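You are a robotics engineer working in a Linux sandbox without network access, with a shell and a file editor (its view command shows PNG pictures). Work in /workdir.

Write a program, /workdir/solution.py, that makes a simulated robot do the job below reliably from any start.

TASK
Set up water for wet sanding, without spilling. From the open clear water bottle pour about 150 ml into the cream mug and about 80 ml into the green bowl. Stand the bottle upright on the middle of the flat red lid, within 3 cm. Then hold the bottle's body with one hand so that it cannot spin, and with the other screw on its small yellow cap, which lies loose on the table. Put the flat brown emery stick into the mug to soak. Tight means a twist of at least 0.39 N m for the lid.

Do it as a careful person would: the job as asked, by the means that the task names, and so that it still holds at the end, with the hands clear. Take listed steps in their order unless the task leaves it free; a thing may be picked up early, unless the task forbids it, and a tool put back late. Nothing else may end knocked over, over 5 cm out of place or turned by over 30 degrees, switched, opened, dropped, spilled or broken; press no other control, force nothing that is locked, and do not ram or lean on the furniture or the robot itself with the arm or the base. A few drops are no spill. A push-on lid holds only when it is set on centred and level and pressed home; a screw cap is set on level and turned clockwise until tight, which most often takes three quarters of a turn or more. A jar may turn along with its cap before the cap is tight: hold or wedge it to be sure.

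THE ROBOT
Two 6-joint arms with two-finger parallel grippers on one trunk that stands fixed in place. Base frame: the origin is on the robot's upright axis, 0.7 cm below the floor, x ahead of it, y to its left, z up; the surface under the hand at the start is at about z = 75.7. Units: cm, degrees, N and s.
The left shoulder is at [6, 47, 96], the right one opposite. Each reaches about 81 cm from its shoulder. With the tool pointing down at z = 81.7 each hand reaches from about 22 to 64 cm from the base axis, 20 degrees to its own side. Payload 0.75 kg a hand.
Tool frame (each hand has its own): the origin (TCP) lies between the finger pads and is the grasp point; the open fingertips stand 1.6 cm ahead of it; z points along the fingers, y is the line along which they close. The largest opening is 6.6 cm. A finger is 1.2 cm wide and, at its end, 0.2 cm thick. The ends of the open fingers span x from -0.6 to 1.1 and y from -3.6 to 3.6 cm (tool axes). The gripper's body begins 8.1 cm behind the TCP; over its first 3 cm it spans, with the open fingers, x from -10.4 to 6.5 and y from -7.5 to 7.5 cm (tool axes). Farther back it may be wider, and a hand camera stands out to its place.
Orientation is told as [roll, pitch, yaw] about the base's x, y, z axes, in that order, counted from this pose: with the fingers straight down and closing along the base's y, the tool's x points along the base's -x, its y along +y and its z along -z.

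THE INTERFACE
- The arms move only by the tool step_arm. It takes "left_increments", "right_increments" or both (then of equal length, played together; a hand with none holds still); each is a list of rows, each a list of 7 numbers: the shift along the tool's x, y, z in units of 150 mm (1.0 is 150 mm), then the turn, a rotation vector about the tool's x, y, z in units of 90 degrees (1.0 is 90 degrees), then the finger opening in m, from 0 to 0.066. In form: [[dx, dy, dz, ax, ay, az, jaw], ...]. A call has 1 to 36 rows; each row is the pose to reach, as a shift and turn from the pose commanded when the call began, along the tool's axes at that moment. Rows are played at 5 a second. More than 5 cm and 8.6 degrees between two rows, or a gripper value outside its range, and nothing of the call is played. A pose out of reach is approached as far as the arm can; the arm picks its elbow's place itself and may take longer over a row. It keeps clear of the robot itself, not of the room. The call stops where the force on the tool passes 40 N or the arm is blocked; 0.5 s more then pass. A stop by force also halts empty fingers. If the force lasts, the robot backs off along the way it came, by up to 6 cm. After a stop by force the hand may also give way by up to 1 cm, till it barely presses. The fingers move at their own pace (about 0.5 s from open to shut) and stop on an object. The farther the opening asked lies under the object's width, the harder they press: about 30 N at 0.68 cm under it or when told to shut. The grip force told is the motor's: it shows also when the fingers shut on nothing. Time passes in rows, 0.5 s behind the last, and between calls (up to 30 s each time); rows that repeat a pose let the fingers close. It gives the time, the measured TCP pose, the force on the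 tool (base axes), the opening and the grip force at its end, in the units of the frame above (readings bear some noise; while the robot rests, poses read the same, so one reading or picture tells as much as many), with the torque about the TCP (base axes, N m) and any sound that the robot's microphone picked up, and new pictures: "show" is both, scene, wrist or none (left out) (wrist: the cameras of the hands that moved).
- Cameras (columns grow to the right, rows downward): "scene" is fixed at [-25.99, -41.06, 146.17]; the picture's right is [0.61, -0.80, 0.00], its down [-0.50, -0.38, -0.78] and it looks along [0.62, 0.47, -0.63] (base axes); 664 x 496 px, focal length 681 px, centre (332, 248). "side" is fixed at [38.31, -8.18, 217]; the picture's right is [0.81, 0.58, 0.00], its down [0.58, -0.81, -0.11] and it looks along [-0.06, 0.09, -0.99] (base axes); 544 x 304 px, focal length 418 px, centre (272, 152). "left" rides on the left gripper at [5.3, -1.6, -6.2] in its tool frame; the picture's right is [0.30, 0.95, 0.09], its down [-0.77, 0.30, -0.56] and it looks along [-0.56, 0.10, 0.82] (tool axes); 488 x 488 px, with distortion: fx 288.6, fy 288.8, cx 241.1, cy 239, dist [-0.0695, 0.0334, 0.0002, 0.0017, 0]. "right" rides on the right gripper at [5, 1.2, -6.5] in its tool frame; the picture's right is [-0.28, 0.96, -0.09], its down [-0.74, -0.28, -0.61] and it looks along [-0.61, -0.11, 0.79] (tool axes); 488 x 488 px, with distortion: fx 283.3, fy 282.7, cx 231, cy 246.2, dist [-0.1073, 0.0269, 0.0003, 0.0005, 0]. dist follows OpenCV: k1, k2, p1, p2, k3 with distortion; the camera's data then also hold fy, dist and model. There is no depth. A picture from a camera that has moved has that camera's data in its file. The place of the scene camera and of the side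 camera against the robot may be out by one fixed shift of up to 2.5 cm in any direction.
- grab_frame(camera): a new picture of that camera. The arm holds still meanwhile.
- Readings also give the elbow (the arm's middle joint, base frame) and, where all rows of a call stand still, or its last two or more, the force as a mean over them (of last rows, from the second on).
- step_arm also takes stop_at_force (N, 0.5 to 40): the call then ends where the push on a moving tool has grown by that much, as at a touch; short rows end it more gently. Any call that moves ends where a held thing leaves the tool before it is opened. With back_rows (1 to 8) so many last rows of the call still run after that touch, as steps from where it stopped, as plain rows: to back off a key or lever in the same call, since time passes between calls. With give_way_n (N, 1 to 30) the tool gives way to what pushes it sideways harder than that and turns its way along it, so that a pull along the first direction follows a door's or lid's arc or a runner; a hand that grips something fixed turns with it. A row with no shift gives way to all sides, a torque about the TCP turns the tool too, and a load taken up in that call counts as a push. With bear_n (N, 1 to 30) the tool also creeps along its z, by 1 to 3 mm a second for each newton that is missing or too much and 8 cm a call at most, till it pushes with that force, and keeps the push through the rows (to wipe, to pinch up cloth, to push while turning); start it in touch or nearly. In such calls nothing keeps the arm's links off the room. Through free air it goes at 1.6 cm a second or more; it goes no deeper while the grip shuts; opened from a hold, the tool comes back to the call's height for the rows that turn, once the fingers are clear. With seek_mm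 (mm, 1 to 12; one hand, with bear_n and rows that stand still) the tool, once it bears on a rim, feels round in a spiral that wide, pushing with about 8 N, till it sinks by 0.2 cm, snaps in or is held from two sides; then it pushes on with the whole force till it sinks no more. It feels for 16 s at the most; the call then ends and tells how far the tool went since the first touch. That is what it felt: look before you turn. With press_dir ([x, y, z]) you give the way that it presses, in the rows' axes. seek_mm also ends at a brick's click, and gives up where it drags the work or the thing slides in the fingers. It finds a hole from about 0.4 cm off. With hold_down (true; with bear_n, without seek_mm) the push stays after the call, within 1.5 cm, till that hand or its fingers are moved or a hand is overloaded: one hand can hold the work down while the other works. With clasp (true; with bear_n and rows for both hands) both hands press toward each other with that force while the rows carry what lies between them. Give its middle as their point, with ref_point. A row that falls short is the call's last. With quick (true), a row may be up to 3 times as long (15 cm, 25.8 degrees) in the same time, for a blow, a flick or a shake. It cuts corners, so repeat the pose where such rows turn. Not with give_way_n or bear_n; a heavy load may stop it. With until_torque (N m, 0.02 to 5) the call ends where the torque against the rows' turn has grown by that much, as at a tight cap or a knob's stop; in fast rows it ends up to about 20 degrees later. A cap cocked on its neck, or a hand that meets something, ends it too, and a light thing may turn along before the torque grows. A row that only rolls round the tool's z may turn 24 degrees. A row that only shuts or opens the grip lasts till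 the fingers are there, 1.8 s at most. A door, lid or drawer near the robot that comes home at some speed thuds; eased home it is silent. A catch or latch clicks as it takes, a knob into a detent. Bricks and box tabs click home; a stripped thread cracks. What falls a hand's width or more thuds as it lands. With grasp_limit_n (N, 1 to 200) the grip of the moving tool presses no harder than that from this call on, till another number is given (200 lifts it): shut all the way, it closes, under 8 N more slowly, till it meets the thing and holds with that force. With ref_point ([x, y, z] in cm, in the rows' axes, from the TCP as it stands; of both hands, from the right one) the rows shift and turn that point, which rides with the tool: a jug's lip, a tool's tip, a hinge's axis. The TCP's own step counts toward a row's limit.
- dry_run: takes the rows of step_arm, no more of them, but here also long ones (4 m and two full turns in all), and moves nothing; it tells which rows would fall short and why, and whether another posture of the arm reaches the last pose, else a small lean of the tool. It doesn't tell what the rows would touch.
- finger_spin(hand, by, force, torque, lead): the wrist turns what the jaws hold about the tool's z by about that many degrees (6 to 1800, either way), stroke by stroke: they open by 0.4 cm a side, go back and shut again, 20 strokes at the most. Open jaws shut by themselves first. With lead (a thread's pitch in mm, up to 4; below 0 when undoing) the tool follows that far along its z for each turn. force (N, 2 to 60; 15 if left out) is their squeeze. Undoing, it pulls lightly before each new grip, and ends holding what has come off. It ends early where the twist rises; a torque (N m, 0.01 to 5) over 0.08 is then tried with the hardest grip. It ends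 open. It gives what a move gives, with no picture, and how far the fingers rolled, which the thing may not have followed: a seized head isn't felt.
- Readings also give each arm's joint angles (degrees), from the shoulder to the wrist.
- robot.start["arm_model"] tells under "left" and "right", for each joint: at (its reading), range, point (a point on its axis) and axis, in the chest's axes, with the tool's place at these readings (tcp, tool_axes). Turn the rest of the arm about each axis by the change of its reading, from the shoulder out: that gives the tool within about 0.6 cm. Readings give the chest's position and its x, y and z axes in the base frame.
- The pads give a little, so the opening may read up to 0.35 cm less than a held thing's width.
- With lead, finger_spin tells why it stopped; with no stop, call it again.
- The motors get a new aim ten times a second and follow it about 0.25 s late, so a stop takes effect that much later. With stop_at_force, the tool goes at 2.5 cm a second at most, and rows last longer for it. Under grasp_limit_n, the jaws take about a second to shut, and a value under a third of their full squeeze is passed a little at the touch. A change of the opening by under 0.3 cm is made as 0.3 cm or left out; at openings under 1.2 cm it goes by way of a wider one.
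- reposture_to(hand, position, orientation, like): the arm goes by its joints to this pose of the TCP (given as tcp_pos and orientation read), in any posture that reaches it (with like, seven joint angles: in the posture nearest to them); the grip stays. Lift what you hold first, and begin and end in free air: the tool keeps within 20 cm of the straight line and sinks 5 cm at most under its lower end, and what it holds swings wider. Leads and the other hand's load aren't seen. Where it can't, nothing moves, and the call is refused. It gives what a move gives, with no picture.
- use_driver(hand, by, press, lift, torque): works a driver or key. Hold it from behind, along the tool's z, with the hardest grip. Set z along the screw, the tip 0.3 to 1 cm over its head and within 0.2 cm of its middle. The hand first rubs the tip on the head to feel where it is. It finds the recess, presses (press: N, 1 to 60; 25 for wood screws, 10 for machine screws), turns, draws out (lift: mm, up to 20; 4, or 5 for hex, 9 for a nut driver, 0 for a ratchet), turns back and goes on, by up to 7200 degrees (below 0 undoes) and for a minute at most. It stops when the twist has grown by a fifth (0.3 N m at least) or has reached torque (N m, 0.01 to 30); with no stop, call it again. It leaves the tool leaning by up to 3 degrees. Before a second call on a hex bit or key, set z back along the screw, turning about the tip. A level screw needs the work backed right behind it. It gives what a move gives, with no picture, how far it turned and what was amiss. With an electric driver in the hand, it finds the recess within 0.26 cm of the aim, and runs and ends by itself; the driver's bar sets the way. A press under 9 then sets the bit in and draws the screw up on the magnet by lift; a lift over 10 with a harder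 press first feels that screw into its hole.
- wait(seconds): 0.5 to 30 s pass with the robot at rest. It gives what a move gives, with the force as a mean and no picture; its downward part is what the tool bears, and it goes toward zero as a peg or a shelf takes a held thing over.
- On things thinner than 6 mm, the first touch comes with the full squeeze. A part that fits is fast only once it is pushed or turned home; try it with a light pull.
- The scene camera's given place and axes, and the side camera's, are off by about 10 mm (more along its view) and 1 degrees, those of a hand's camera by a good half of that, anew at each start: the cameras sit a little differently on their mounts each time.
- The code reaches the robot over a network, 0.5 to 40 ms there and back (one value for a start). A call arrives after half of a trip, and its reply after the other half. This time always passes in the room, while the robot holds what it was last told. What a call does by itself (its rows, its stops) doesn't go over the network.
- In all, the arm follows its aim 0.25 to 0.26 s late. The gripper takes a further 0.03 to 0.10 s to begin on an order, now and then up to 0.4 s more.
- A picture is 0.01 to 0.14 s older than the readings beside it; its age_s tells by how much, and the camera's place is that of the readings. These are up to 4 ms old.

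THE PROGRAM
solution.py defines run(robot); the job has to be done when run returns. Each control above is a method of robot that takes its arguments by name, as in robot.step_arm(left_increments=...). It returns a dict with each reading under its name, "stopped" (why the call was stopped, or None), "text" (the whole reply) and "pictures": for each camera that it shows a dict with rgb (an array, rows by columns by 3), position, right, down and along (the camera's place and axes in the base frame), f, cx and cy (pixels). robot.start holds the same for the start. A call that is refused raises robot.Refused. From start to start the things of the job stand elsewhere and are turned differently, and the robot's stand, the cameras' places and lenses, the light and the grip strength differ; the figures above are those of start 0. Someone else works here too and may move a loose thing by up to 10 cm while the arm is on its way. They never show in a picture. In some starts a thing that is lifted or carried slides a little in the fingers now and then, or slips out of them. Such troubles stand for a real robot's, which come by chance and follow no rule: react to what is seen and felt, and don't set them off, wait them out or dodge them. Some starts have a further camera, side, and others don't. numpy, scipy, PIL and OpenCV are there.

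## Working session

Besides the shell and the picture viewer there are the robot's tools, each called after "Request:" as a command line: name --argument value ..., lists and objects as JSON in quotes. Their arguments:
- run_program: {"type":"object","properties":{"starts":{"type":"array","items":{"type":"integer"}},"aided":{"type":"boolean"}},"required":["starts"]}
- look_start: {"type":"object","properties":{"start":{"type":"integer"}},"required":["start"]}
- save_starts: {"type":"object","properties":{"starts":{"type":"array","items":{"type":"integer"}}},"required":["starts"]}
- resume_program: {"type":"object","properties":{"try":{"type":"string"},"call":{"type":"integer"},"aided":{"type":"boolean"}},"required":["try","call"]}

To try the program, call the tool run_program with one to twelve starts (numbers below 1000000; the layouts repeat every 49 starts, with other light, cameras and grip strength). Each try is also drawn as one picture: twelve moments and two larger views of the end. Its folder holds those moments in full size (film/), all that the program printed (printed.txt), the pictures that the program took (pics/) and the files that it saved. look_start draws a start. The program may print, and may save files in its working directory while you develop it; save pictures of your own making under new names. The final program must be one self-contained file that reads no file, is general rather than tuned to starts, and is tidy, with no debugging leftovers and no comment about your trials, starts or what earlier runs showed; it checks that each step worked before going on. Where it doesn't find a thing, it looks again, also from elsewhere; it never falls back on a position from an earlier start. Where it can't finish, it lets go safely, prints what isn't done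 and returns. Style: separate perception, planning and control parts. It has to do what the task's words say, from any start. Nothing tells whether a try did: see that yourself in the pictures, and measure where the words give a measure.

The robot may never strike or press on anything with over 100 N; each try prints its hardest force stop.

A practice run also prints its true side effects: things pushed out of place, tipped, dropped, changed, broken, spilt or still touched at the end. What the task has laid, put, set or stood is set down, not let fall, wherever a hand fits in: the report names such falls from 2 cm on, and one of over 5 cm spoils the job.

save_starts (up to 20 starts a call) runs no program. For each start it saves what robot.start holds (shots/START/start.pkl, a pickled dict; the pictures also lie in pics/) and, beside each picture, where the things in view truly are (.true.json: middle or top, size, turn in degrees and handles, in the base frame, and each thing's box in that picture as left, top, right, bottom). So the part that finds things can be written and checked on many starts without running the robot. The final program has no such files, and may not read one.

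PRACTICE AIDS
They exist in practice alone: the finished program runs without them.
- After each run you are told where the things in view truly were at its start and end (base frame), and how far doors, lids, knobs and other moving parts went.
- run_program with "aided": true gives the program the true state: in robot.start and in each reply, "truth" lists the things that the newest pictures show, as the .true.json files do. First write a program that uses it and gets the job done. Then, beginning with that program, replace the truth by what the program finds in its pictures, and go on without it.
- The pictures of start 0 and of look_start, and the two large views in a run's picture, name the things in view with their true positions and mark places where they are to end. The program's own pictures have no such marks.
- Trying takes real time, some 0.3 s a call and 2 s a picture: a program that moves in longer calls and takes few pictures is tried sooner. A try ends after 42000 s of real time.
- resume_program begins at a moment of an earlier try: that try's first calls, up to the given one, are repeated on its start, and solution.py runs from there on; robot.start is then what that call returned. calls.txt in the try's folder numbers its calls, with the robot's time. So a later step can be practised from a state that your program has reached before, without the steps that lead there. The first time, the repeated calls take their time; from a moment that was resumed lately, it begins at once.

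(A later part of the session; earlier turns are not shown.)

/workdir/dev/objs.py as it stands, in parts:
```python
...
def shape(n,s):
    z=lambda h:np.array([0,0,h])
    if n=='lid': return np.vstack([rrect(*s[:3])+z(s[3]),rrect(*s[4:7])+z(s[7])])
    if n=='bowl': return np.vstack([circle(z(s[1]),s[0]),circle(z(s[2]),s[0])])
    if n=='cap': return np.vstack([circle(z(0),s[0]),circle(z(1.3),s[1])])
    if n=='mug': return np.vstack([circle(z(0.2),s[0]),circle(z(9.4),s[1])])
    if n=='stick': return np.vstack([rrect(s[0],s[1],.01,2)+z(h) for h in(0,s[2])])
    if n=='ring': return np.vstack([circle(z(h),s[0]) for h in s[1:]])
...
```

Request:
run_program --starts '[319,320,321,322,323,324,325,326,327,328,329,330]'

```text
start 319: the program ran to its end; ended at 569 s after 370 calls; force stops 0; side effects: none; picture: runs/032_start319/film.png
truly, at the start (base frame, cm): water bottle middle [38.9, 0.5, 86.0], turned -154.0 degrees; mug middle [42.8, 29.6, 80.1], turned 67.0 degrees; bowl middle [42.7, -12.0, 77.6], turned -110.0 degrees; lid middle [25.1, -5.8, 77.2], turned 87.0 degrees; emery stick middle [26.0, -22.5, 75.8], turned 128.0 degrees; lid middle [26.5, 6.3, 76.0], turned 144.0 degrees; cord lock button middle [50.6, 9.1, 75.9], slid to -0.0 (shut 0.0, open 0.4); springless cord lock middle [49.2, 23.2, 75.9], turned 62.0 degrees; cord lock middle [51.5, 9.8, 75.9], turned 38.0 degrees; cord lock button middle [50.8, 19.5, 75.9], slid to -0.0 (shut 0.0, open 0.4); blocked cord lock middle [52.2, 13.2, 75.9], turned 147.0 degrees; blocked cord lock middle [51.6, 18.6, 75.9], turned -140.0 degrees; cord lock button middle [52.1, 16.7, 75.9], slid to -0.0 (shut 0.0, open 0.4); cord lock button middle [49.7, 24.2, 75.9], slid to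 -0.0 (shut 0.0, open 0.4); cord lock button middle [52.8, 14.1, 75.9], slid to -0.0 (shut 0.0, open 0.4); cord lock middle [53.0, 16.0, 75.9], turned -125.0 degrees
truly, at the end (base frame, cm): water bottle middle [25.7, -6.1, 88.3], turned -98.0 degrees; mug middle [42.8, 29.6, 80.1], turned 67.0 degrees; bowl middle [42.7, -12.0, 77.6], turned -110.0 degrees; lid middle [25.1, -5.8, 77.2], turned 87.0 degrees; emery stick middle [41.5, 26.5, 83.0], turned 72.0 degrees; lid middle [25.7, -6.1, 98.7], turned -96.0 degrees
truly, parts that move: cord lock button slides from 0 (shut) to 4 (open) mm: -0 at the start, -0 to -0 on the way, -0 at the end
Done: about 156 ml in the mug and 88 ml in the bowl.

start 320: the program ran to its end; ended at 576 s after 387 calls; force stops 0; side effects: none; picture: runs/032_start320/film.png
truly, at the start (base frame, cm): water bottle middle [38.2, 2.9, 84.7], turned -21.0 degrees; mug middle [35.5, 28.7, 78.8], turned 65.0 degrees; bowl middle [45.3, -13.9, 76.3], turned 90.0 degrees; lid middle [27.4, -6.5, 75.9], turned 88.0 degrees; emery stick middle [33.8, -24.6, 74.5], turned 3.0 degrees; lid middle [29.5, 4.9, 74.7], turned 137.0 degrees; springless cord lock middle [50.3, 23.1, 74.6], turned 64.0 degrees; cord lock button middle [52.1, 19.5, 74.6], slid to -0.0 (shut 0.0, open 0.4); cord lock middle [53.1, 9.9, 74.6], turned 40.0 degrees; cord lock button middle [50.8, 24.2, 74.6], slid to -0.0 (shut 0.0, open 0.4); blocked cord lock middle [52.8, 18.7, 74.6], turned -139.0 degrees; blocked cord lock middle [53.7, 13.2, 74.6], turned 149.0 degrees; cord lock button middle [53.4, 16.8, 74.6], slid to -0.0 (shut 0.0, open 0.4); cord lock middle [54.4, 16.1, 74.6], turned -124.0 degrees; bowl middle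 [61.6, -12.6, 76.3], turned 89.0 degrees
truly, at the end (base frame, cm): water bottle middle [27.2, -6.8, 87.0], turned 56.0 degrees; mug middle [35.5, 28.7, 78.8], turned 65.0 degrees; bowl middle [45.3, -13.9, 76.3], turned 90.0 degrees; lid middle [26.9, -6.3, 75.9], turned 89.0 degrees; emery stick middle [35.2, 28.6, 81.7], turned -105.0 degrees
truly, parts that move: cord lock button slides from 0 (shut) to 4 (open) mm: -0 at the start, -0 to -0 on the way, -0 at the end
Done: about 156 ml in the mug and 85 ml in the bowl.

start 321: the program ran to its end; ended at 504 s after 386 calls; force stops 0; side effects: none; picture: runs/032_start321/film.png
truly, at the start (base frame, cm): water bottle middle [47.4, 6.5, 85.1], turned 72.0 degrees; mug middle [36.7, 16.7, 79.2], turned 147.0 degrees; bowl middle [56.7, -0.3, 76.7], turned 116.0 degrees; lid middle [38.2, -7.8, 76.3], turned 131.0 degrees; emery stick middle [49.4, -20.1, 75.0], turned 9.0 degrees; lid middle [31.1, 2.2, 75.1], turned 162.0 degrees; springless cord lock middle [35.7, 29.8, 75.0], turned 105.0 degrees; cord lock button middle [39.5, 28.3, 75.0], slid to -0.0 (shut 0.0, open 0.4); cord lock button middle [35.4, 30.9, 75.0], slid to -0.0 (shut 0.0, open 0.4); blocked cord lock middle [40.6, 28.2, 75.0], turned -97.0 degrees; cord lock button middle [42.3, 27.1, 75.0], slid to -0.0 (shut 0.0, open 0.4); cord lock middle [46.6, 21.7, 75.0], turned 81.0 degrees; blocked cord lock middle [44.8, 24.7, 75.0], turned -170.0 degrees; cord lock button middle [44.6, 25.8, 75.0], slid to -0.0 (shut 0.0, open 0.4); cord lock middle [43.4, 27.3, 75.0], turned -82.0 degrees; cord lock button middle [47.5, 25.9, 75.0], slid to -0.0 (shut 0.0, open 0.4)
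truly, at the end (base frame, cm): water bottle middle [37.6, -7.7, 87.4], turned 21.0 degrees; mug middle [36.7, 16.7, 79.2], turned 147.0 degrees; bowl middle [56.7, -0.3, 76.7], turned 116.0 degrees; lid middle [38.2, -7.9, 76.3], turned 131.0 degrees; emery stick middle [37.0, 14.8, 82.1], turned 36.0 degrees; lid middle [37.6, -7.7, 97.8], turned -106.0 degrees
truly, parts that move: cord lock button slides from 0 (shut) to 4 (open) mm: -0 at the start, -0 to -0 on the way, -0 at the end
Done: about 155 ml in the mug and 85 ml in the bowl.

start 322: the program ran to its end; ended at 564 s after 379 calls; force stops 0; side effects: none; picture: runs/032_start322/film.png
truly, at the start (base frame, cm): water bottle middle [43.6, -6.3, 86.0], turned -15.0 degrees; mug middle [34.6, 18.3, 80.1], turned -111.0 degrees; bowl middle [47.6, -19.8, 77.6], turned 71.0 degrees; lid middle [29.6, -11.7, 77.2], turned 83.0 degrees; emery stick middle [26.5, -26.2, 75.8], turned 137.0 degrees; lid middle [32.4, -0.1, 76.0], turned 132.0 degrees; springless cord lock middle [54.9, 15.8, 75.9], turned 58.0 degrees; cord lock button middle [55.5, 16.8, 75.9], slid to -0.0 (shut 0.0, open 0.4); cord lock button middle [56.4, 12.1, 75.9], slid to -0.0 (shut 0.0, open 0.4); cord lock button middle [55.5, 1.7, 75.9], slid to -0.0 (shut 0.0, open 0.4); blocked cord lock middle [57.0, 11.1, 75.9], turned -144.0 degrees; cord lock middle [56.4, 2.3, 75.9], turned 34.0 degrees; cord lock button middle [57.4, 9.2, 75.9], slid to -0.0 (shut 0.0, open 0.4); blocked cord lock middle [57.4, 5.6, 75.9], turned 143.0 degrees; cord lock middle [58.3, 8.4, 75.9], turned -129.0 degrees
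truly, at the end (base frame, cm): water bottle middle [29.3, -11.5, 88.3], turned -53.0 degrees; mug middle [34.6, 18.3, 80.1], turned -111.0 degrees; bowl middle [47.6, -19.8, 77.6], turned 71.0 degrees; lid middle [29.7, -11.7, 77.2], turned 83.0 degrees; emery stick middle [34.3, 18.5, 82.9], turned 51.0 degrees
truly, parts that move: cord lock button slides from 0 (shut) to 4 (open) mm: -0 at the start, -0 to -0 on the way, -0 at the end
Done: about 150 ml in the mug and 84 ml in the bowl.

start 323: the program ran to its end; ended at 577 s after 405 calls; force stops 0; side effects: none; picture: runs/032_start323/film.png
truly, at the start (base frame, cm): water bottle middle [39.5, 4.5, 85.9], turned -180.0 degrees; mug middle [35.1, 17.1, 80.0], turned 105.0 degrees; bowl middle [44.5, -11.6, 77.5], turned 74.0 degrees; lid middle [28.2, -5.2, 77.1], turned 76.0 degrees; emery stick middle [29.2, -25.5, 75.8], turned 173.0 degrees; lid middle [28.3, 6.9, 75.9], turned 76.0 degrees; cord lock button middle [52.6, 10.4, 75.8], slid to -0.0 (shut 0.0, open 0.4)
truly, at the end (base frame, cm): water bottle middle [28.3, -4.6, 88.2], turned -144.0 degrees; mug middle [35.1, 17.1, 80.0], turned 105.0 degrees; bowl middle [44.5, -11.6, 77.5], turned 74.0 degrees; lid middle [28.2, -5.2, 77.1], turned 76.0 degrees; emery stick middle [34.1, 14.6, 82.9], turned 29.0 degrees; lid middle [28.3, -4.6, 98.6], turned -158.0 degrees
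truly, parts that move: cord lock button slides from 0 (shut) to 4 (open) mm: -0 at the start, -0 to -0 on the way, -0 at the end
Done: about 147 ml in the mug and 82 ml in the bowl.

start 324: the program ran to its end; ended at 475 s after 343 calls; force stops 0; side effects: none; picture: runs/032_start324/film.png
truly, at the start (base frame, cm): water bottle middle [41.7, -3.8, 86.3], turned 152.0 degrees; mug middle [42.0, 8.9, 80.4], turned -12.0 degrees; bowl middle [46.3, -15.2, 77.9], turned 84.0 degrees; lid middle [27.4, -8.3, 77.5], turned 83.0 degrees; emery stick middle [29.2, -26.7, 76.1], turned -26.0 degrees; lid middle [30.2, 3.1, 76.3], turned 116.0 degrees; cord lock button middle [53.4, 5.8, 76.2], slid to -0.0 (shut 0.0, open 0.4); springless cord lock middle [52.5, 19.9, 76.2], turned 60.0 degrees; cord lock middle [54.3, 6.5, 76.2], turned 36.0 degrees; cord lock button middle [54.0, 16.2, 76.2], slid to -0.0 (shut 0.0, open 0.4); blocked cord lock middle [55.2, 9.8, 76.2], turned 145.0 degrees; blocked cord lock middle [54.7, 15.3, 76.2], turned -143.0 degrees; cord lock button middle [53.1, 20.9, 76.2], slid to -0.0 (shut 0.0, open 0.4); cord lock button middle [55.2, 13.3, 76.2], slid to -0.0 (shut 0.0, open 0.4)
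truly, at the end (base frame, cm): water bottle middle [27.2, -8.4, 88.6], turned -156.0 degrees; mug middle [42.0, 8.9, 80.4], turned -12.0 degrees; bowl middle [46.3, -15.2, 77.9], turned 84.0 degrees; lid middle [27.3, -8.3, 77.5], turned 83.0 degrees; emery stick middle [40.0, 10.8, 83.3], turned -80.0 degrees
truly, parts that move: cord lock button slides from 0 (shut) to 4 (open) mm: -0 at the start, -0 to -0 on the way, -0 at the end
Done: about 148 ml in the mug and 87 ml in the bowl.

start 325: the program ran to its end; ended at 550 s after 382 calls; force stops 0; side effects: none; picture: runs/032_start325/film.png
truly, at the start (base frame, cm): water bottle middle [47.0, -2.5, 85.6], turned -132.0 degrees; mug middle [31.6, 20.1, 79.7], turned 167.0 degrees; bowl middle [47.9, -15.0, 77.2], turned 65.0 degrees; lid middle [32.0, -4.9, 76.8], turned 75.0 degrees; emery stick middle [30.5, -21.9, 75.5], turned -33.0 degrees; lid middle [33.5, 6.3, 75.6], turned 118.0 degrees; cord lock middle [59.1, 9.0, 75.5], turned 34.0 degrees
truly, at the end (base frame, cm): water bottle middle [31.6, -5.9, 87.9], turned -117.0 degrees; mug middle [31.6, 20.1, 79.7], turned 167.0 degrees; bowl middle [47.9, -15.0, 77.2], turned 65.0 degrees; lid middle [32.0, -4.8, 76.8], turned 75.0 degrees; emery stick middle [34.5, 20.8, 82.6], turned -137.0 degrees; lid middle [31.6, -5.9, 98.3], turned -80.0 degrees
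truly, parts that move: cord lock button slides from 0 (shut) to 4 (open) mm: -0 at the start, -0 to -0 on the way, -0 at the end
Done: about 152 ml in the mug and 76 ml in the bowl.

start 326: the program ran to its end; ended at 503 s after 372 calls; force stops 0; side effects: none; picture: runs/032_start326/film.png
truly, at the start (base frame, cm): water bottle middle [42.2, 9.8, 85.7], turned -173.0 degrees; mug middle [40.1, 28.4, 79.8], turned 98.0 degrees; bowl middle [44.5, -11.2, 77.3], turned -84.0 degrees; lid middle [25.6, -1.9, 76.9], turned 84.0 degrees; emery stick middle [32.9, -16.8, 75.5], turned -89.0 degrees; springless cord lock middle [50.0, 27.1, 75.6], turned 61.0 degrees; cord lock button middle [50.6, 28.1, 75.6], slid to -0.0 (shut 0.0, open 0.4); cord lock button middle [51.7, 23.5, 75.6], slid to -0.0 (shut 0.0, open 0.4); blocked cord lock middle [52.4, 22.6, 75.6], turned -141.0 degrees; cord lock button middle [52.9, 20.6, 75.6], slid to -0.0 (shut 0.0, open 0.4); lid middle [26.9, 9.7, 75.7], turned 83.0 degrees; cord lock middle [53.8, 20.0, 75.6], turned -126.0 degrees; cord lock button middle [55.8, 24.1, 75.6], slid to -0.0 (shut 0.0, open 0.4); cord lock button middle [53.6, 18.1, 75.6], slid to -0.0 (shut 0.0, open 0.4); blocked cord lock middle [53.0, 17.1, 75.6], turned 146.0 degrees; cord lock middle [56.3, 25.2, 75.6], turned -26.0 degrees
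truly, at the end (base frame, cm): water bottle middle [25.5, -1.7, 88.0], turned 77.0 degrees; mug middle [40.1, 28.4, 79.8], turned 98.0 degrees; bowl middle [44.5, -11.2, 77.3], turned -84.0 degrees; lid middle [25.7, -1.9, 76.9], turned 84.0 degrees; emery stick middle [40.2, 28.2, 82.7], turned -76.0 degrees; lid middle [25.5, -1.7, 98.3], turned 180.0 degrees
truly, parts that move: cord lock button slides from 0 (shut) to 4 (open) mm: -0 at the start, -0 to -0 on the way, -0 at the end
Done: about 155 ml in the mug and 84 ml in the bowl.

start 327: the program ran to its end; ended at 558 s after 392 calls; force stops 0; side effects: none; picture: runs/032_start327/film.png
truly, at the start (base frame, cm): water bottle middle [39.9, -1.5, 84.7], turned -74.0 degrees; mug middle [39.4, 12.4, 78.8], turned -38.0 degrees; bowl middle [46.7, -12.5, 76.3], turned 108.0 degrees; lid middle [28.4, -6.8, 75.8], turned 85.0 degrees; emery stick middle [28.3, -23.9, 74.5], turned 51.0 degrees; lid middle [29.5, 5.4, 74.7], turned 108.0 degrees; cord lock button middle [53.3, 9.2, 74.5], slid to -0.0 (shut 0.0, open 0.4); springless cord lock middle [51.5, 23.2, 74.5], turned 63.0 degrees; cord lock button middle [53.3, 19.6, 74.5], slid to -0.0 (shut 0.0, open 0.4); cord lock middle [54.2, 9.9, 74.5], turned 39.0 degrees; blocked cord lock middle [54.0, 18.7, 74.5], turned -139.0 degrees; blocked cord lock middle [54.8, 13.3, 74.5], turned 148.0 degrees; cord lock button middle [54.6, 16.8, 74.5], slid to -0.0 (shut 0.0, open 0.4); cord lock button middle [52.0, 24.2, 74.5], slid to -0.0 (shut 0.0, open 0.4); cord lock button middle [55.4, 14.3, 74.5], slid to -0.0 (shut 0.0, open 0.4); cord lock middle [55.5, 16.2, 74.5], turned -124.0 degrees
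truly, at the end (base frame, cm): water bottle middle [28.4, -6.6, 87.0], turned 19.0 degrees; mug middle [39.4, 12.4, 78.8], turned -38.0 degrees; bowl middle [46.7, -12.5, 76.3], turned 108.0 degrees; lid middle [28.4, -6.8, 75.8], turned 84.0 degrees; emery stick middle [39.4, 14.3, 81.6], turned -153.0 degrees
truly, parts that move: cord lock button slides from 0 (shut) to 4 (open) mm: -0 at the start, -0 to -0 on the way, -0 at the end
Done: about 154 ml in the mug and 84 ml in the bowl.

start 328: the program ran to its end; ended at 517 s after 370 calls; force stops 0; side effects: none; picture: runs/032_start328/film.png
truly, at the start (base frame, cm): water bottle middle [42.0, 1.8, 86.2], turned -92.0 degrees; mug middle [41.9, 12.1, 80.3], turned -172.0 degrees; bowl middle [48.8, -13.6, 77.8], turned 106.0 degrees; lid middle [32.3, -7.2, 77.4], turned 92.0 degrees; emery stick middle [29.6, -24.1, 76.1], turned -152.0 degrees; lid middle [33.1, 5.0, 76.2], turned 31.0 degrees; springless cord lock middle [54.7, 22.9, 76.1], turned 64.0 degrees; blocked cord lock middle [57.3, 18.5, 76.1], turned -138.0 degrees; cord lock middle [57.7, 9.6, 76.1], turned 40.0 degrees; blocked cord lock middle [58.2, 13.0, 76.1], turned 149.0 degrees
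truly, at the end (base frame, cm): water bottle middle [31.9, -7.1, 88.6], turned -86.0 degrees; mug middle [41.9, 12.1, 80.3], turned -172.0 degrees; bowl middle [48.8, -13.6, 77.8], turned 106.0 degrees; lid middle [31.3, -7.1, 77.4], turned 93.0 degrees; emery stick middle [43.7, 10.7, 83.2], turned 93.0 degrees; lid middle [31.8, -7.1, 98.9], turned 116.0 degrees
truly, parts that move: cord lock button slides from 0 (shut) to 4 (open) mm: -0 at the start, -0 to -0 on the way, -0 at the end
Done: about 147 ml in the mug and 85 ml in the bowl.

start 329: the program ran to its end; ended at 544 s after 385 calls; force stops 0; side effects: none; picture: runs/032_start329/film.png
truly, at the start (base frame, cm): water bottle middle [42.4, 7.7, 85.3], turned 142.0 degrees; mug middle [35.0, 21.3, 79.4], turned -126.0 degrees; bowl middle [46.7, -15.1, 76.9], turned 81.0 degrees; lid middle [27.9, -8.5, 76.5], turned 90.0 degrees; emery stick middle [36.5, -26.1, 75.2], turned 153.0 degrees; lid middle [28.4, 3.4, 75.3], turned 111.0 degrees; springless cord lock middle [51.2, 21.1, 75.2], turned 62.0 degrees; cord lock button middle [52.8, 17.5, 75.2], slid to -0.0 (shut 0.0, open 0.4); blocked cord lock middle [53.6, 16.6, 75.2], turned -140.0 degrees; cord lock button middle [54.1, 14.7, 75.2], slid to -0.0 (shut 0.0, open 0.4); cord lock button middle [52.7, 7.1, 75.2], slid to -0.0 (shut 0.0, open 0.4); blocked cord lock middle [54.3, 11.2, 75.2], turned 147.0 degrees; cord lock middle [55.0, 14.0, 75.2], turned -125.0 degrees; cord lock middle [53.6, 7.8, 75.2], turned 38.0 degrees; cord lock button middle [57.0, 18.2, 75.2], slid to -0.0 (shut 0.0, open 0.4); cord lock middle [57.5, 19.3, 75.2], turned -25.0 degrees
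truly, at the end (base frame, cm): water bottle middle [27.4, -8.4, 87.6], turned 165.0 degrees; mug middle [35.0, 21.3, 79.4], turned -126.0 degrees; bowl middle [46.7, -15.1, 76.9], turned 81.0 degrees; lid middle [27.9, -8.5, 76.5], turned 90.0 degrees; emery stick middle [34.9, 21.6, 82.3], turned 44.0 degrees
truly, parts that move: cord lock button slides from 0 (shut) to 4 (open) mm: -0 at the start, -0 to -0 on the way, -0 at the end
Done: about 145 ml in the mug and 79 ml in the bowl.

start 330: the program ran to its end; ended at 526 s after 370 calls; force stops 0; side effects: none; picture: runs/032_start330/film.png
truly, at the start (base frame, cm): water bottle middle [40.1, 6.5, 85.6], turned 13.0 degrees; mug middle [39.8, 17.2, 79.7], turned 119.0 degrees; bowl middle [47.2, -10.6, 77.2], turned 79.0 degrees; lid middle [29.5, -2.5, 76.8], turned 90.0 degrees; emery stick middle [30.8, -19.0, 75.5], turned 152.0 degrees; lid middle [29.9, 9.0, 75.6], turned 77.0 degrees; cord lock button middle [54.2, 13.8, 75.5], slid to -0.0 (shut 0.0, open 0.4); cord lock middle [55.0, 14.6, 75.5], turned 41.0 degrees; blocked cord lock middle [55.5, 18.0, 75.5], turned 150.0 degrees; cord lock button middle [53.8, 24.2, 75.5], slid to -0.0 (shut 0.0, open 0.4); springless cord lock middle [51.9, 27.8, 75.5], turned 65.0 degrees; cord lock button middle [55.2, 21.5, 75.5], slid to -0.0 (shut 0.0, open 0.4); blocked cord lock middle [54.6, 23.4, 75.5], turned -137.0 degrees; cord lock middle [56.2, 20.9, 75.5], turned -122.0 degrees; cord lock button middle [58.3, 17.2, 75.5], slid to -0.0 (shut 0.0, open 0.4); cord lock middle [59.5, 17.2, 75.5], turned -88.0 degrees
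truly, at the end (base frame, cm): water bottle middle [29.0, -2.5, 88.0], turned 23.0 degrees; mug middle [39.8, 17.2, 79.7], turned 119.0 degrees; bowl middle [47.2, -10.6, 77.2], turned 79.0 degrees; lid middle [29.6, -2.5, 76.8], turned 90.0 degrees; emery stick middle [41.1, 14.0, 82.6], turned 105.0 degrees; lid middle [29.1, -2.5, 98.3], turned 179.0 degrees
truly, parts that move: cord lock button slides from 0 (shut) to 4 (open) mm: -0 at the start, -0 to -0 on the way, -0 at the end
Done: about 150 ml in the mug and 90 ml in the bowl.
```

```bash
cd /workdir/dev; cat ends.py; python3 ends.py 032; ls ../runs/032_start319 ../runs/032_start319/film; cat ../runs/032_start319/calls.txt | tail -5
```

```text
import sys,glob,cv2,numpy as np
from common import sheet,lab
ims=[]
for d in sorted(glob.glob(f'/workdir/runs/{sys.argv[1]}_*')):
    im=cv2.imread(sorted(glob.glob(d+'/film/*'))[-1])[:,:,::-1]; h,w=im.shape[:2]
    ims.append(lab(cv2.resize(im[int(h*.33):int(h*.95),int(w*.1):int(w*.9)],(380,220),interpolation=cv2.INTER_AREA),d.split('start')[-1]))
sheet(ims,4,'/tmp/a.png')
../runs/032_start319:
calls.txt
film
film.png
pics
printed.txt
solution.py

../runs/032_start319/film:
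00_0s.png
01_52s.png
02_82s.png
03_115s.png
04_145s.png
05_205s.png
06_274s.png
07_315s.png
08_413s.png
09_462s.png
10_529s.png
11_569s.png
366 558.8 s step_arm
367 558.8 s grab_frame
368 564.8 s step_arm
369 564.8 s grab_frame
370 568.7 s step_arm
```

View /tmp/a.png

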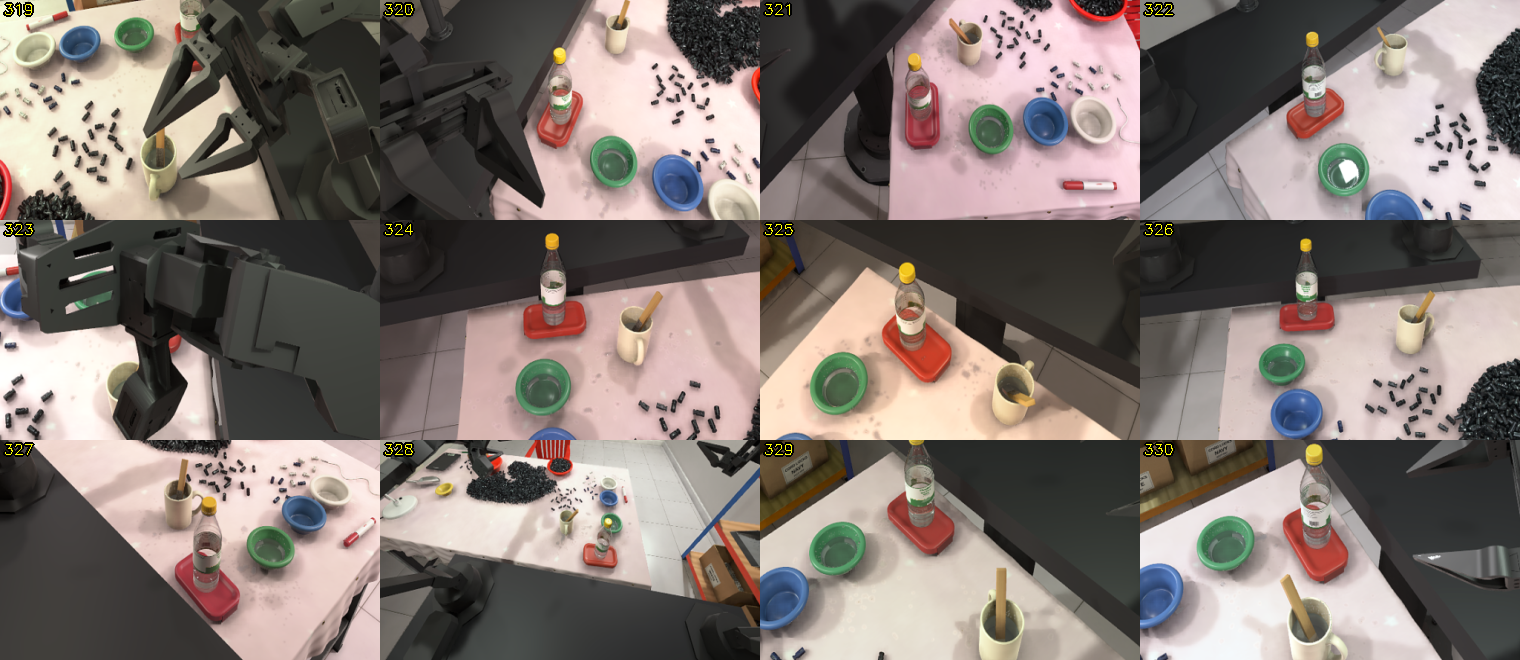

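View /workdir/runs/032_start323/film.png

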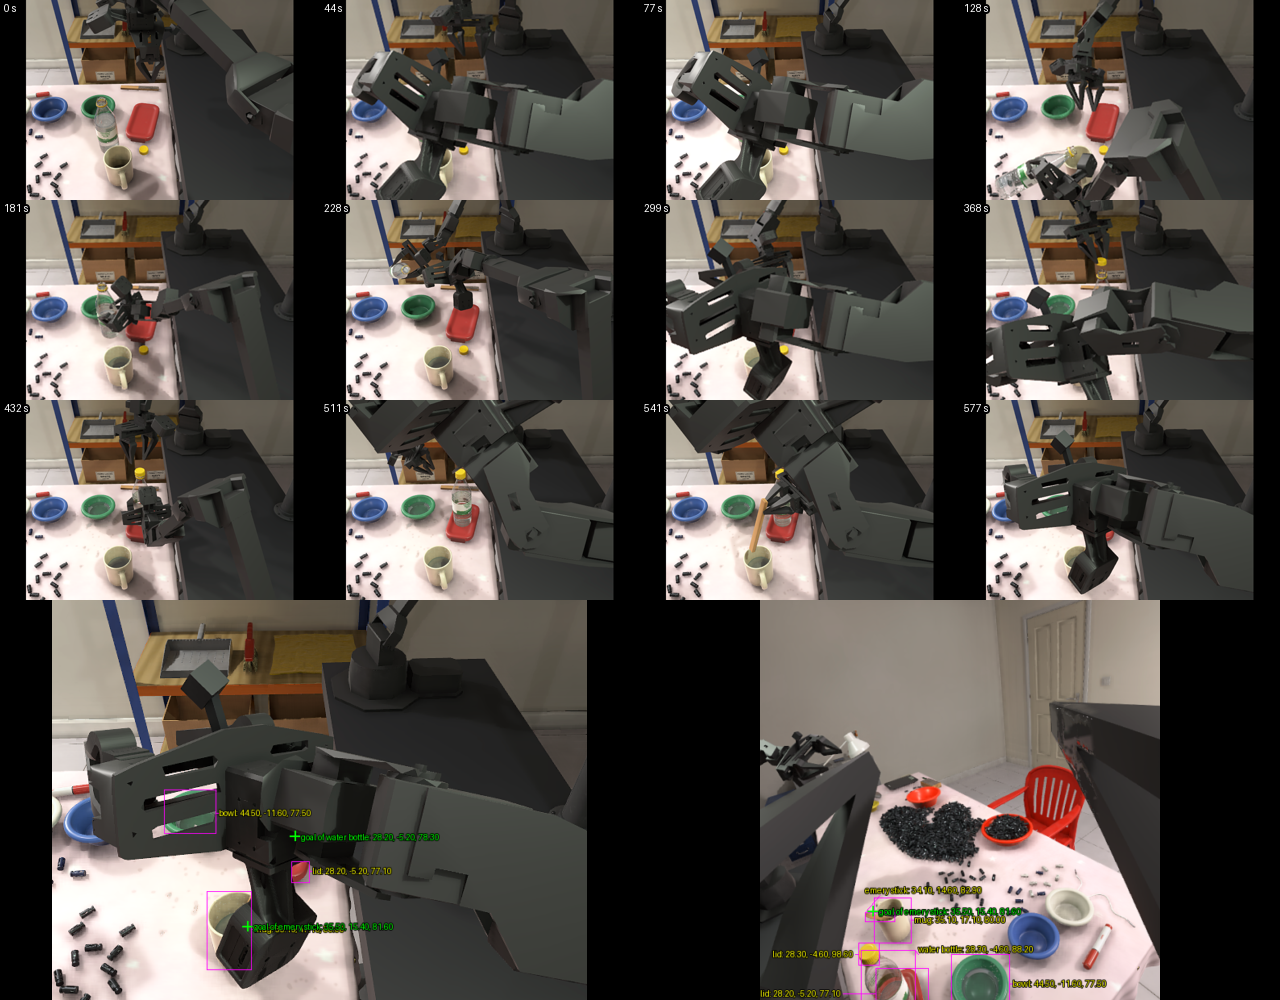

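```bash
cd /workdir/dev; python3 - <<'E'
import cv2,numpy as np
ims=[]
for s in (319,329):
    im=cv2.imread(f'/workdir/runs/032_start{s}/film.png'); print(im.shape)
    h=im.shape[0]
    ims.append(im[int(h*.55):])
cv2.imwrite('/tmp/b.png',np.vstack(ims))
E
for s in 319 320 321 322 323 324 325 326 327 328 329 330; do ls ../runs/032_start$s/pics | wc -l; done; head -c 600 ../runs/032_start319/calls.txt; ls; sed -n 1,40p w1.py
```

```text
(1000, 1280, 3)
(1000, 1280, 3)
308
322
340
338
342
302
330
328
344
318
338
324
1 5.6 s step_arm
2 7.8 s step_arm
3 7.8 s grab_frame
4 13.1 s step_arm
5 13.1 s grab_frame
6 17.9 s step_arm
7 22.2 s step_arm
8 22.2 s grab_frame
9 26.0 s step_arm
10 26.0 s grab_frame
11 31.0 s step_arm
12 35.5 s step_arm
13 35.5 s grab_frame
14 41.4 s step_arm
15 45.8 s step_arm
16 45.8 s grab_frame
17 52.1 s step_arm
18 52.2 s grab_frame
19 58.0 s step_arm
20 63.3 s step_arm
21 63.3 s grab_frame
22 70.7 s step_arm
23 70.7 s grab_frame
24 76.5 s step_arm
25 76.5 s grab_frame
26 81.8 s step_arm
27 81.8 s grab_frame
28 81.8 s grab_frame
29 96.0 s step_arm
30 96.0 s grab_frame
31 96.0 s grab_fc1.py
common.py
e1.py
e2.py
e3.py
e4.py
e5.py
e6.py
e7.py
ed.py
edge.py
ends.py
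exp.txt
f0.py
f1.py
f2.py
f3.py
f4.py
f5.py
f6.py
f7.py
f8.py
f9.py
fing.pkl
fing.py
fing2.py
fing3.py
g1.py
g2.py
g3.py
g4.py
h1.py
h2.py
harness.py
k1.py
k2.py
k3.py
k4.py
lg.sh
mk.sh
mksnap.py
mock.py
mq.sh
objs.py
p1.pkl
p1.py
p2.py
p3.py
p4.py
p5.py
p6.py
p7.py
q1.py
q2.py
q3.py
q4.py
rp.py
sh.py
sn.py
sol.py
sol019.py
sol020.py
sol028.py
sol029.py
sol030.py
sol031.py
sol032.py
solx.py
t1.py
t2.py
t3.py
t4.py
t5.py
t6.py
t7.py
t8.py
w1.py
w2.py
w3.py
w4.py
w5.py
w6.py
w7.py
xlib.py
ylib.py
from common import *
import sol as S, pickle
def pours(run):
    L=runlog(run); N=dict(pickle.load(open(rundir(run)+'/notes.pkl','rb')))
    out={}
    for v in ('mug','bowl'):
        idx=[i for i,(n,k,o) in enumerate(L) if n=='grab_frame' and k['tag']=='pour:'+v]
        if not idx: continue
        side=L[idx[0]][1]['camera']
        allidx=[i for i,(n,k,o) in enumerate(L) if n=='grab_frame' and k['tag'] in ('pour:'+v,f'pour:{v}/glance:{v}') and k['camera']==side]
        note=N[max(i for i in N if i<idx[0])]
        P=[]
        for i in allidx:
            p=S.Picture(side,L[i][2]['pictures'][side],state(L,i),note['cloths'][side]); p.frame=note['frames'][side]; p.i=i; p.clock=state(L,i)['clock']; p.state=state(L,i); P.append(p)
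        w=note['places'][v]
        out[v]=(P,np.array([w[0],w[1],note['table']+w[2]]),note)
    return out
def crop(p,foot,v,size=240):
    c=foot+[0,0,{'mug':7,'bowl':3}[v]]; u=p.project(c); r=p.scale(c)*{'mug':6,'bowl':7.5}[v]
    M=np.array([[size/2/r,0,size/2-u[0]*size/2/r],[0,size/2/r,size/2-u[1]*size/2/r]])
    return cv2.warpAffine(p.rgb,M,(size,size),flags=cv2.INTER_CUBIC),M
if __name__=='__main__':
  for v in ('mug','bowl'):
    ims=[]
    for r in ('17_52','17_62','17_68','17_77'):
        P,foot,note=pours(r)[v]
        d=P[0].frame[:3,3]-foot-[0,0,{'mug':9.5,'bowl':4.2}[v]]; print(r,v,len(P),np.linalg.norm(d),np.degrees(np.arcsin(d[2]/np.linalg.norm(d))))
        for k in (1,-10,-7,-5,-3,-1): ims.append(lab(crop(P[k],foot,v)[0],f'{r} {k}'))
    sheet(ims,6,f'/tmp/w_{v}.png')
def world_of(run,note):
    st=runlog(run)[0][2]
    W=S.World({h:S.Kinematics(h,st) for h in S.MIRROR}); W.errors=note['errors']; W.table[0,0]=note['table']
    for n,w in note['places'].items(): W.put(n,*w)
    W.handles=note['handles']; return W
def noted(r,pred):
    L=runlog(r); N=dict(pickle.load(open(rundir(r)+'/notes.pkl','rb'))); out=[]
    for j,note in N.items():
        for h,F in note['frames'].items():
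            I=[i for i in range(max(j-3,1),j+1) if L[i][0]=='grab_frame' and L[i][1]['camera']==h]
            if I and note['cloths'] and pred(L[I[-1]][1]['tag'],h):
```

View /tmp/b.png

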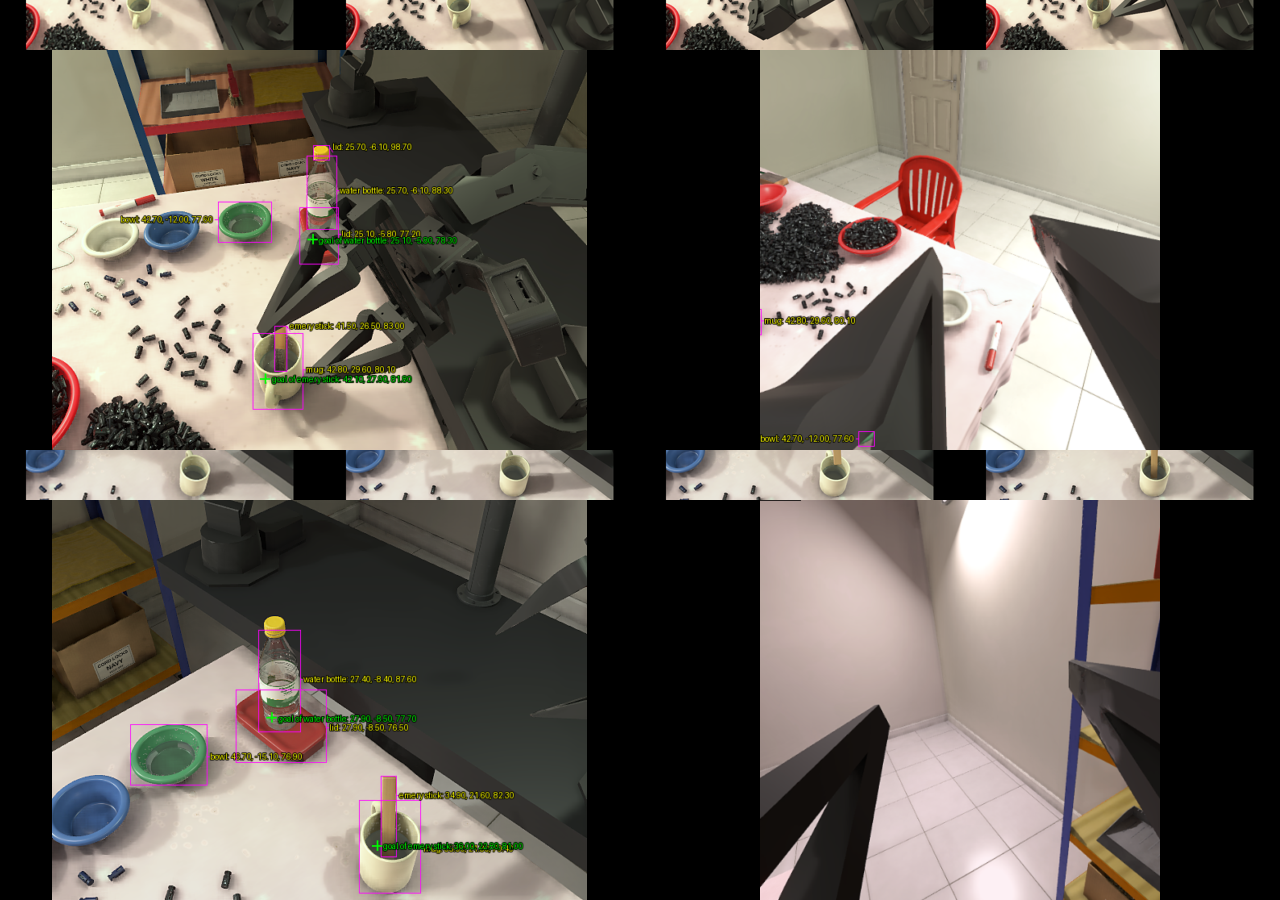

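```bash
cd /workdir; cmp solution.py dev/sol032.py && echo "solution.py unchanged"; ls runs | tail -3
```

```text
solution.py unchanged
032_start328
032_start329
032_start330
```

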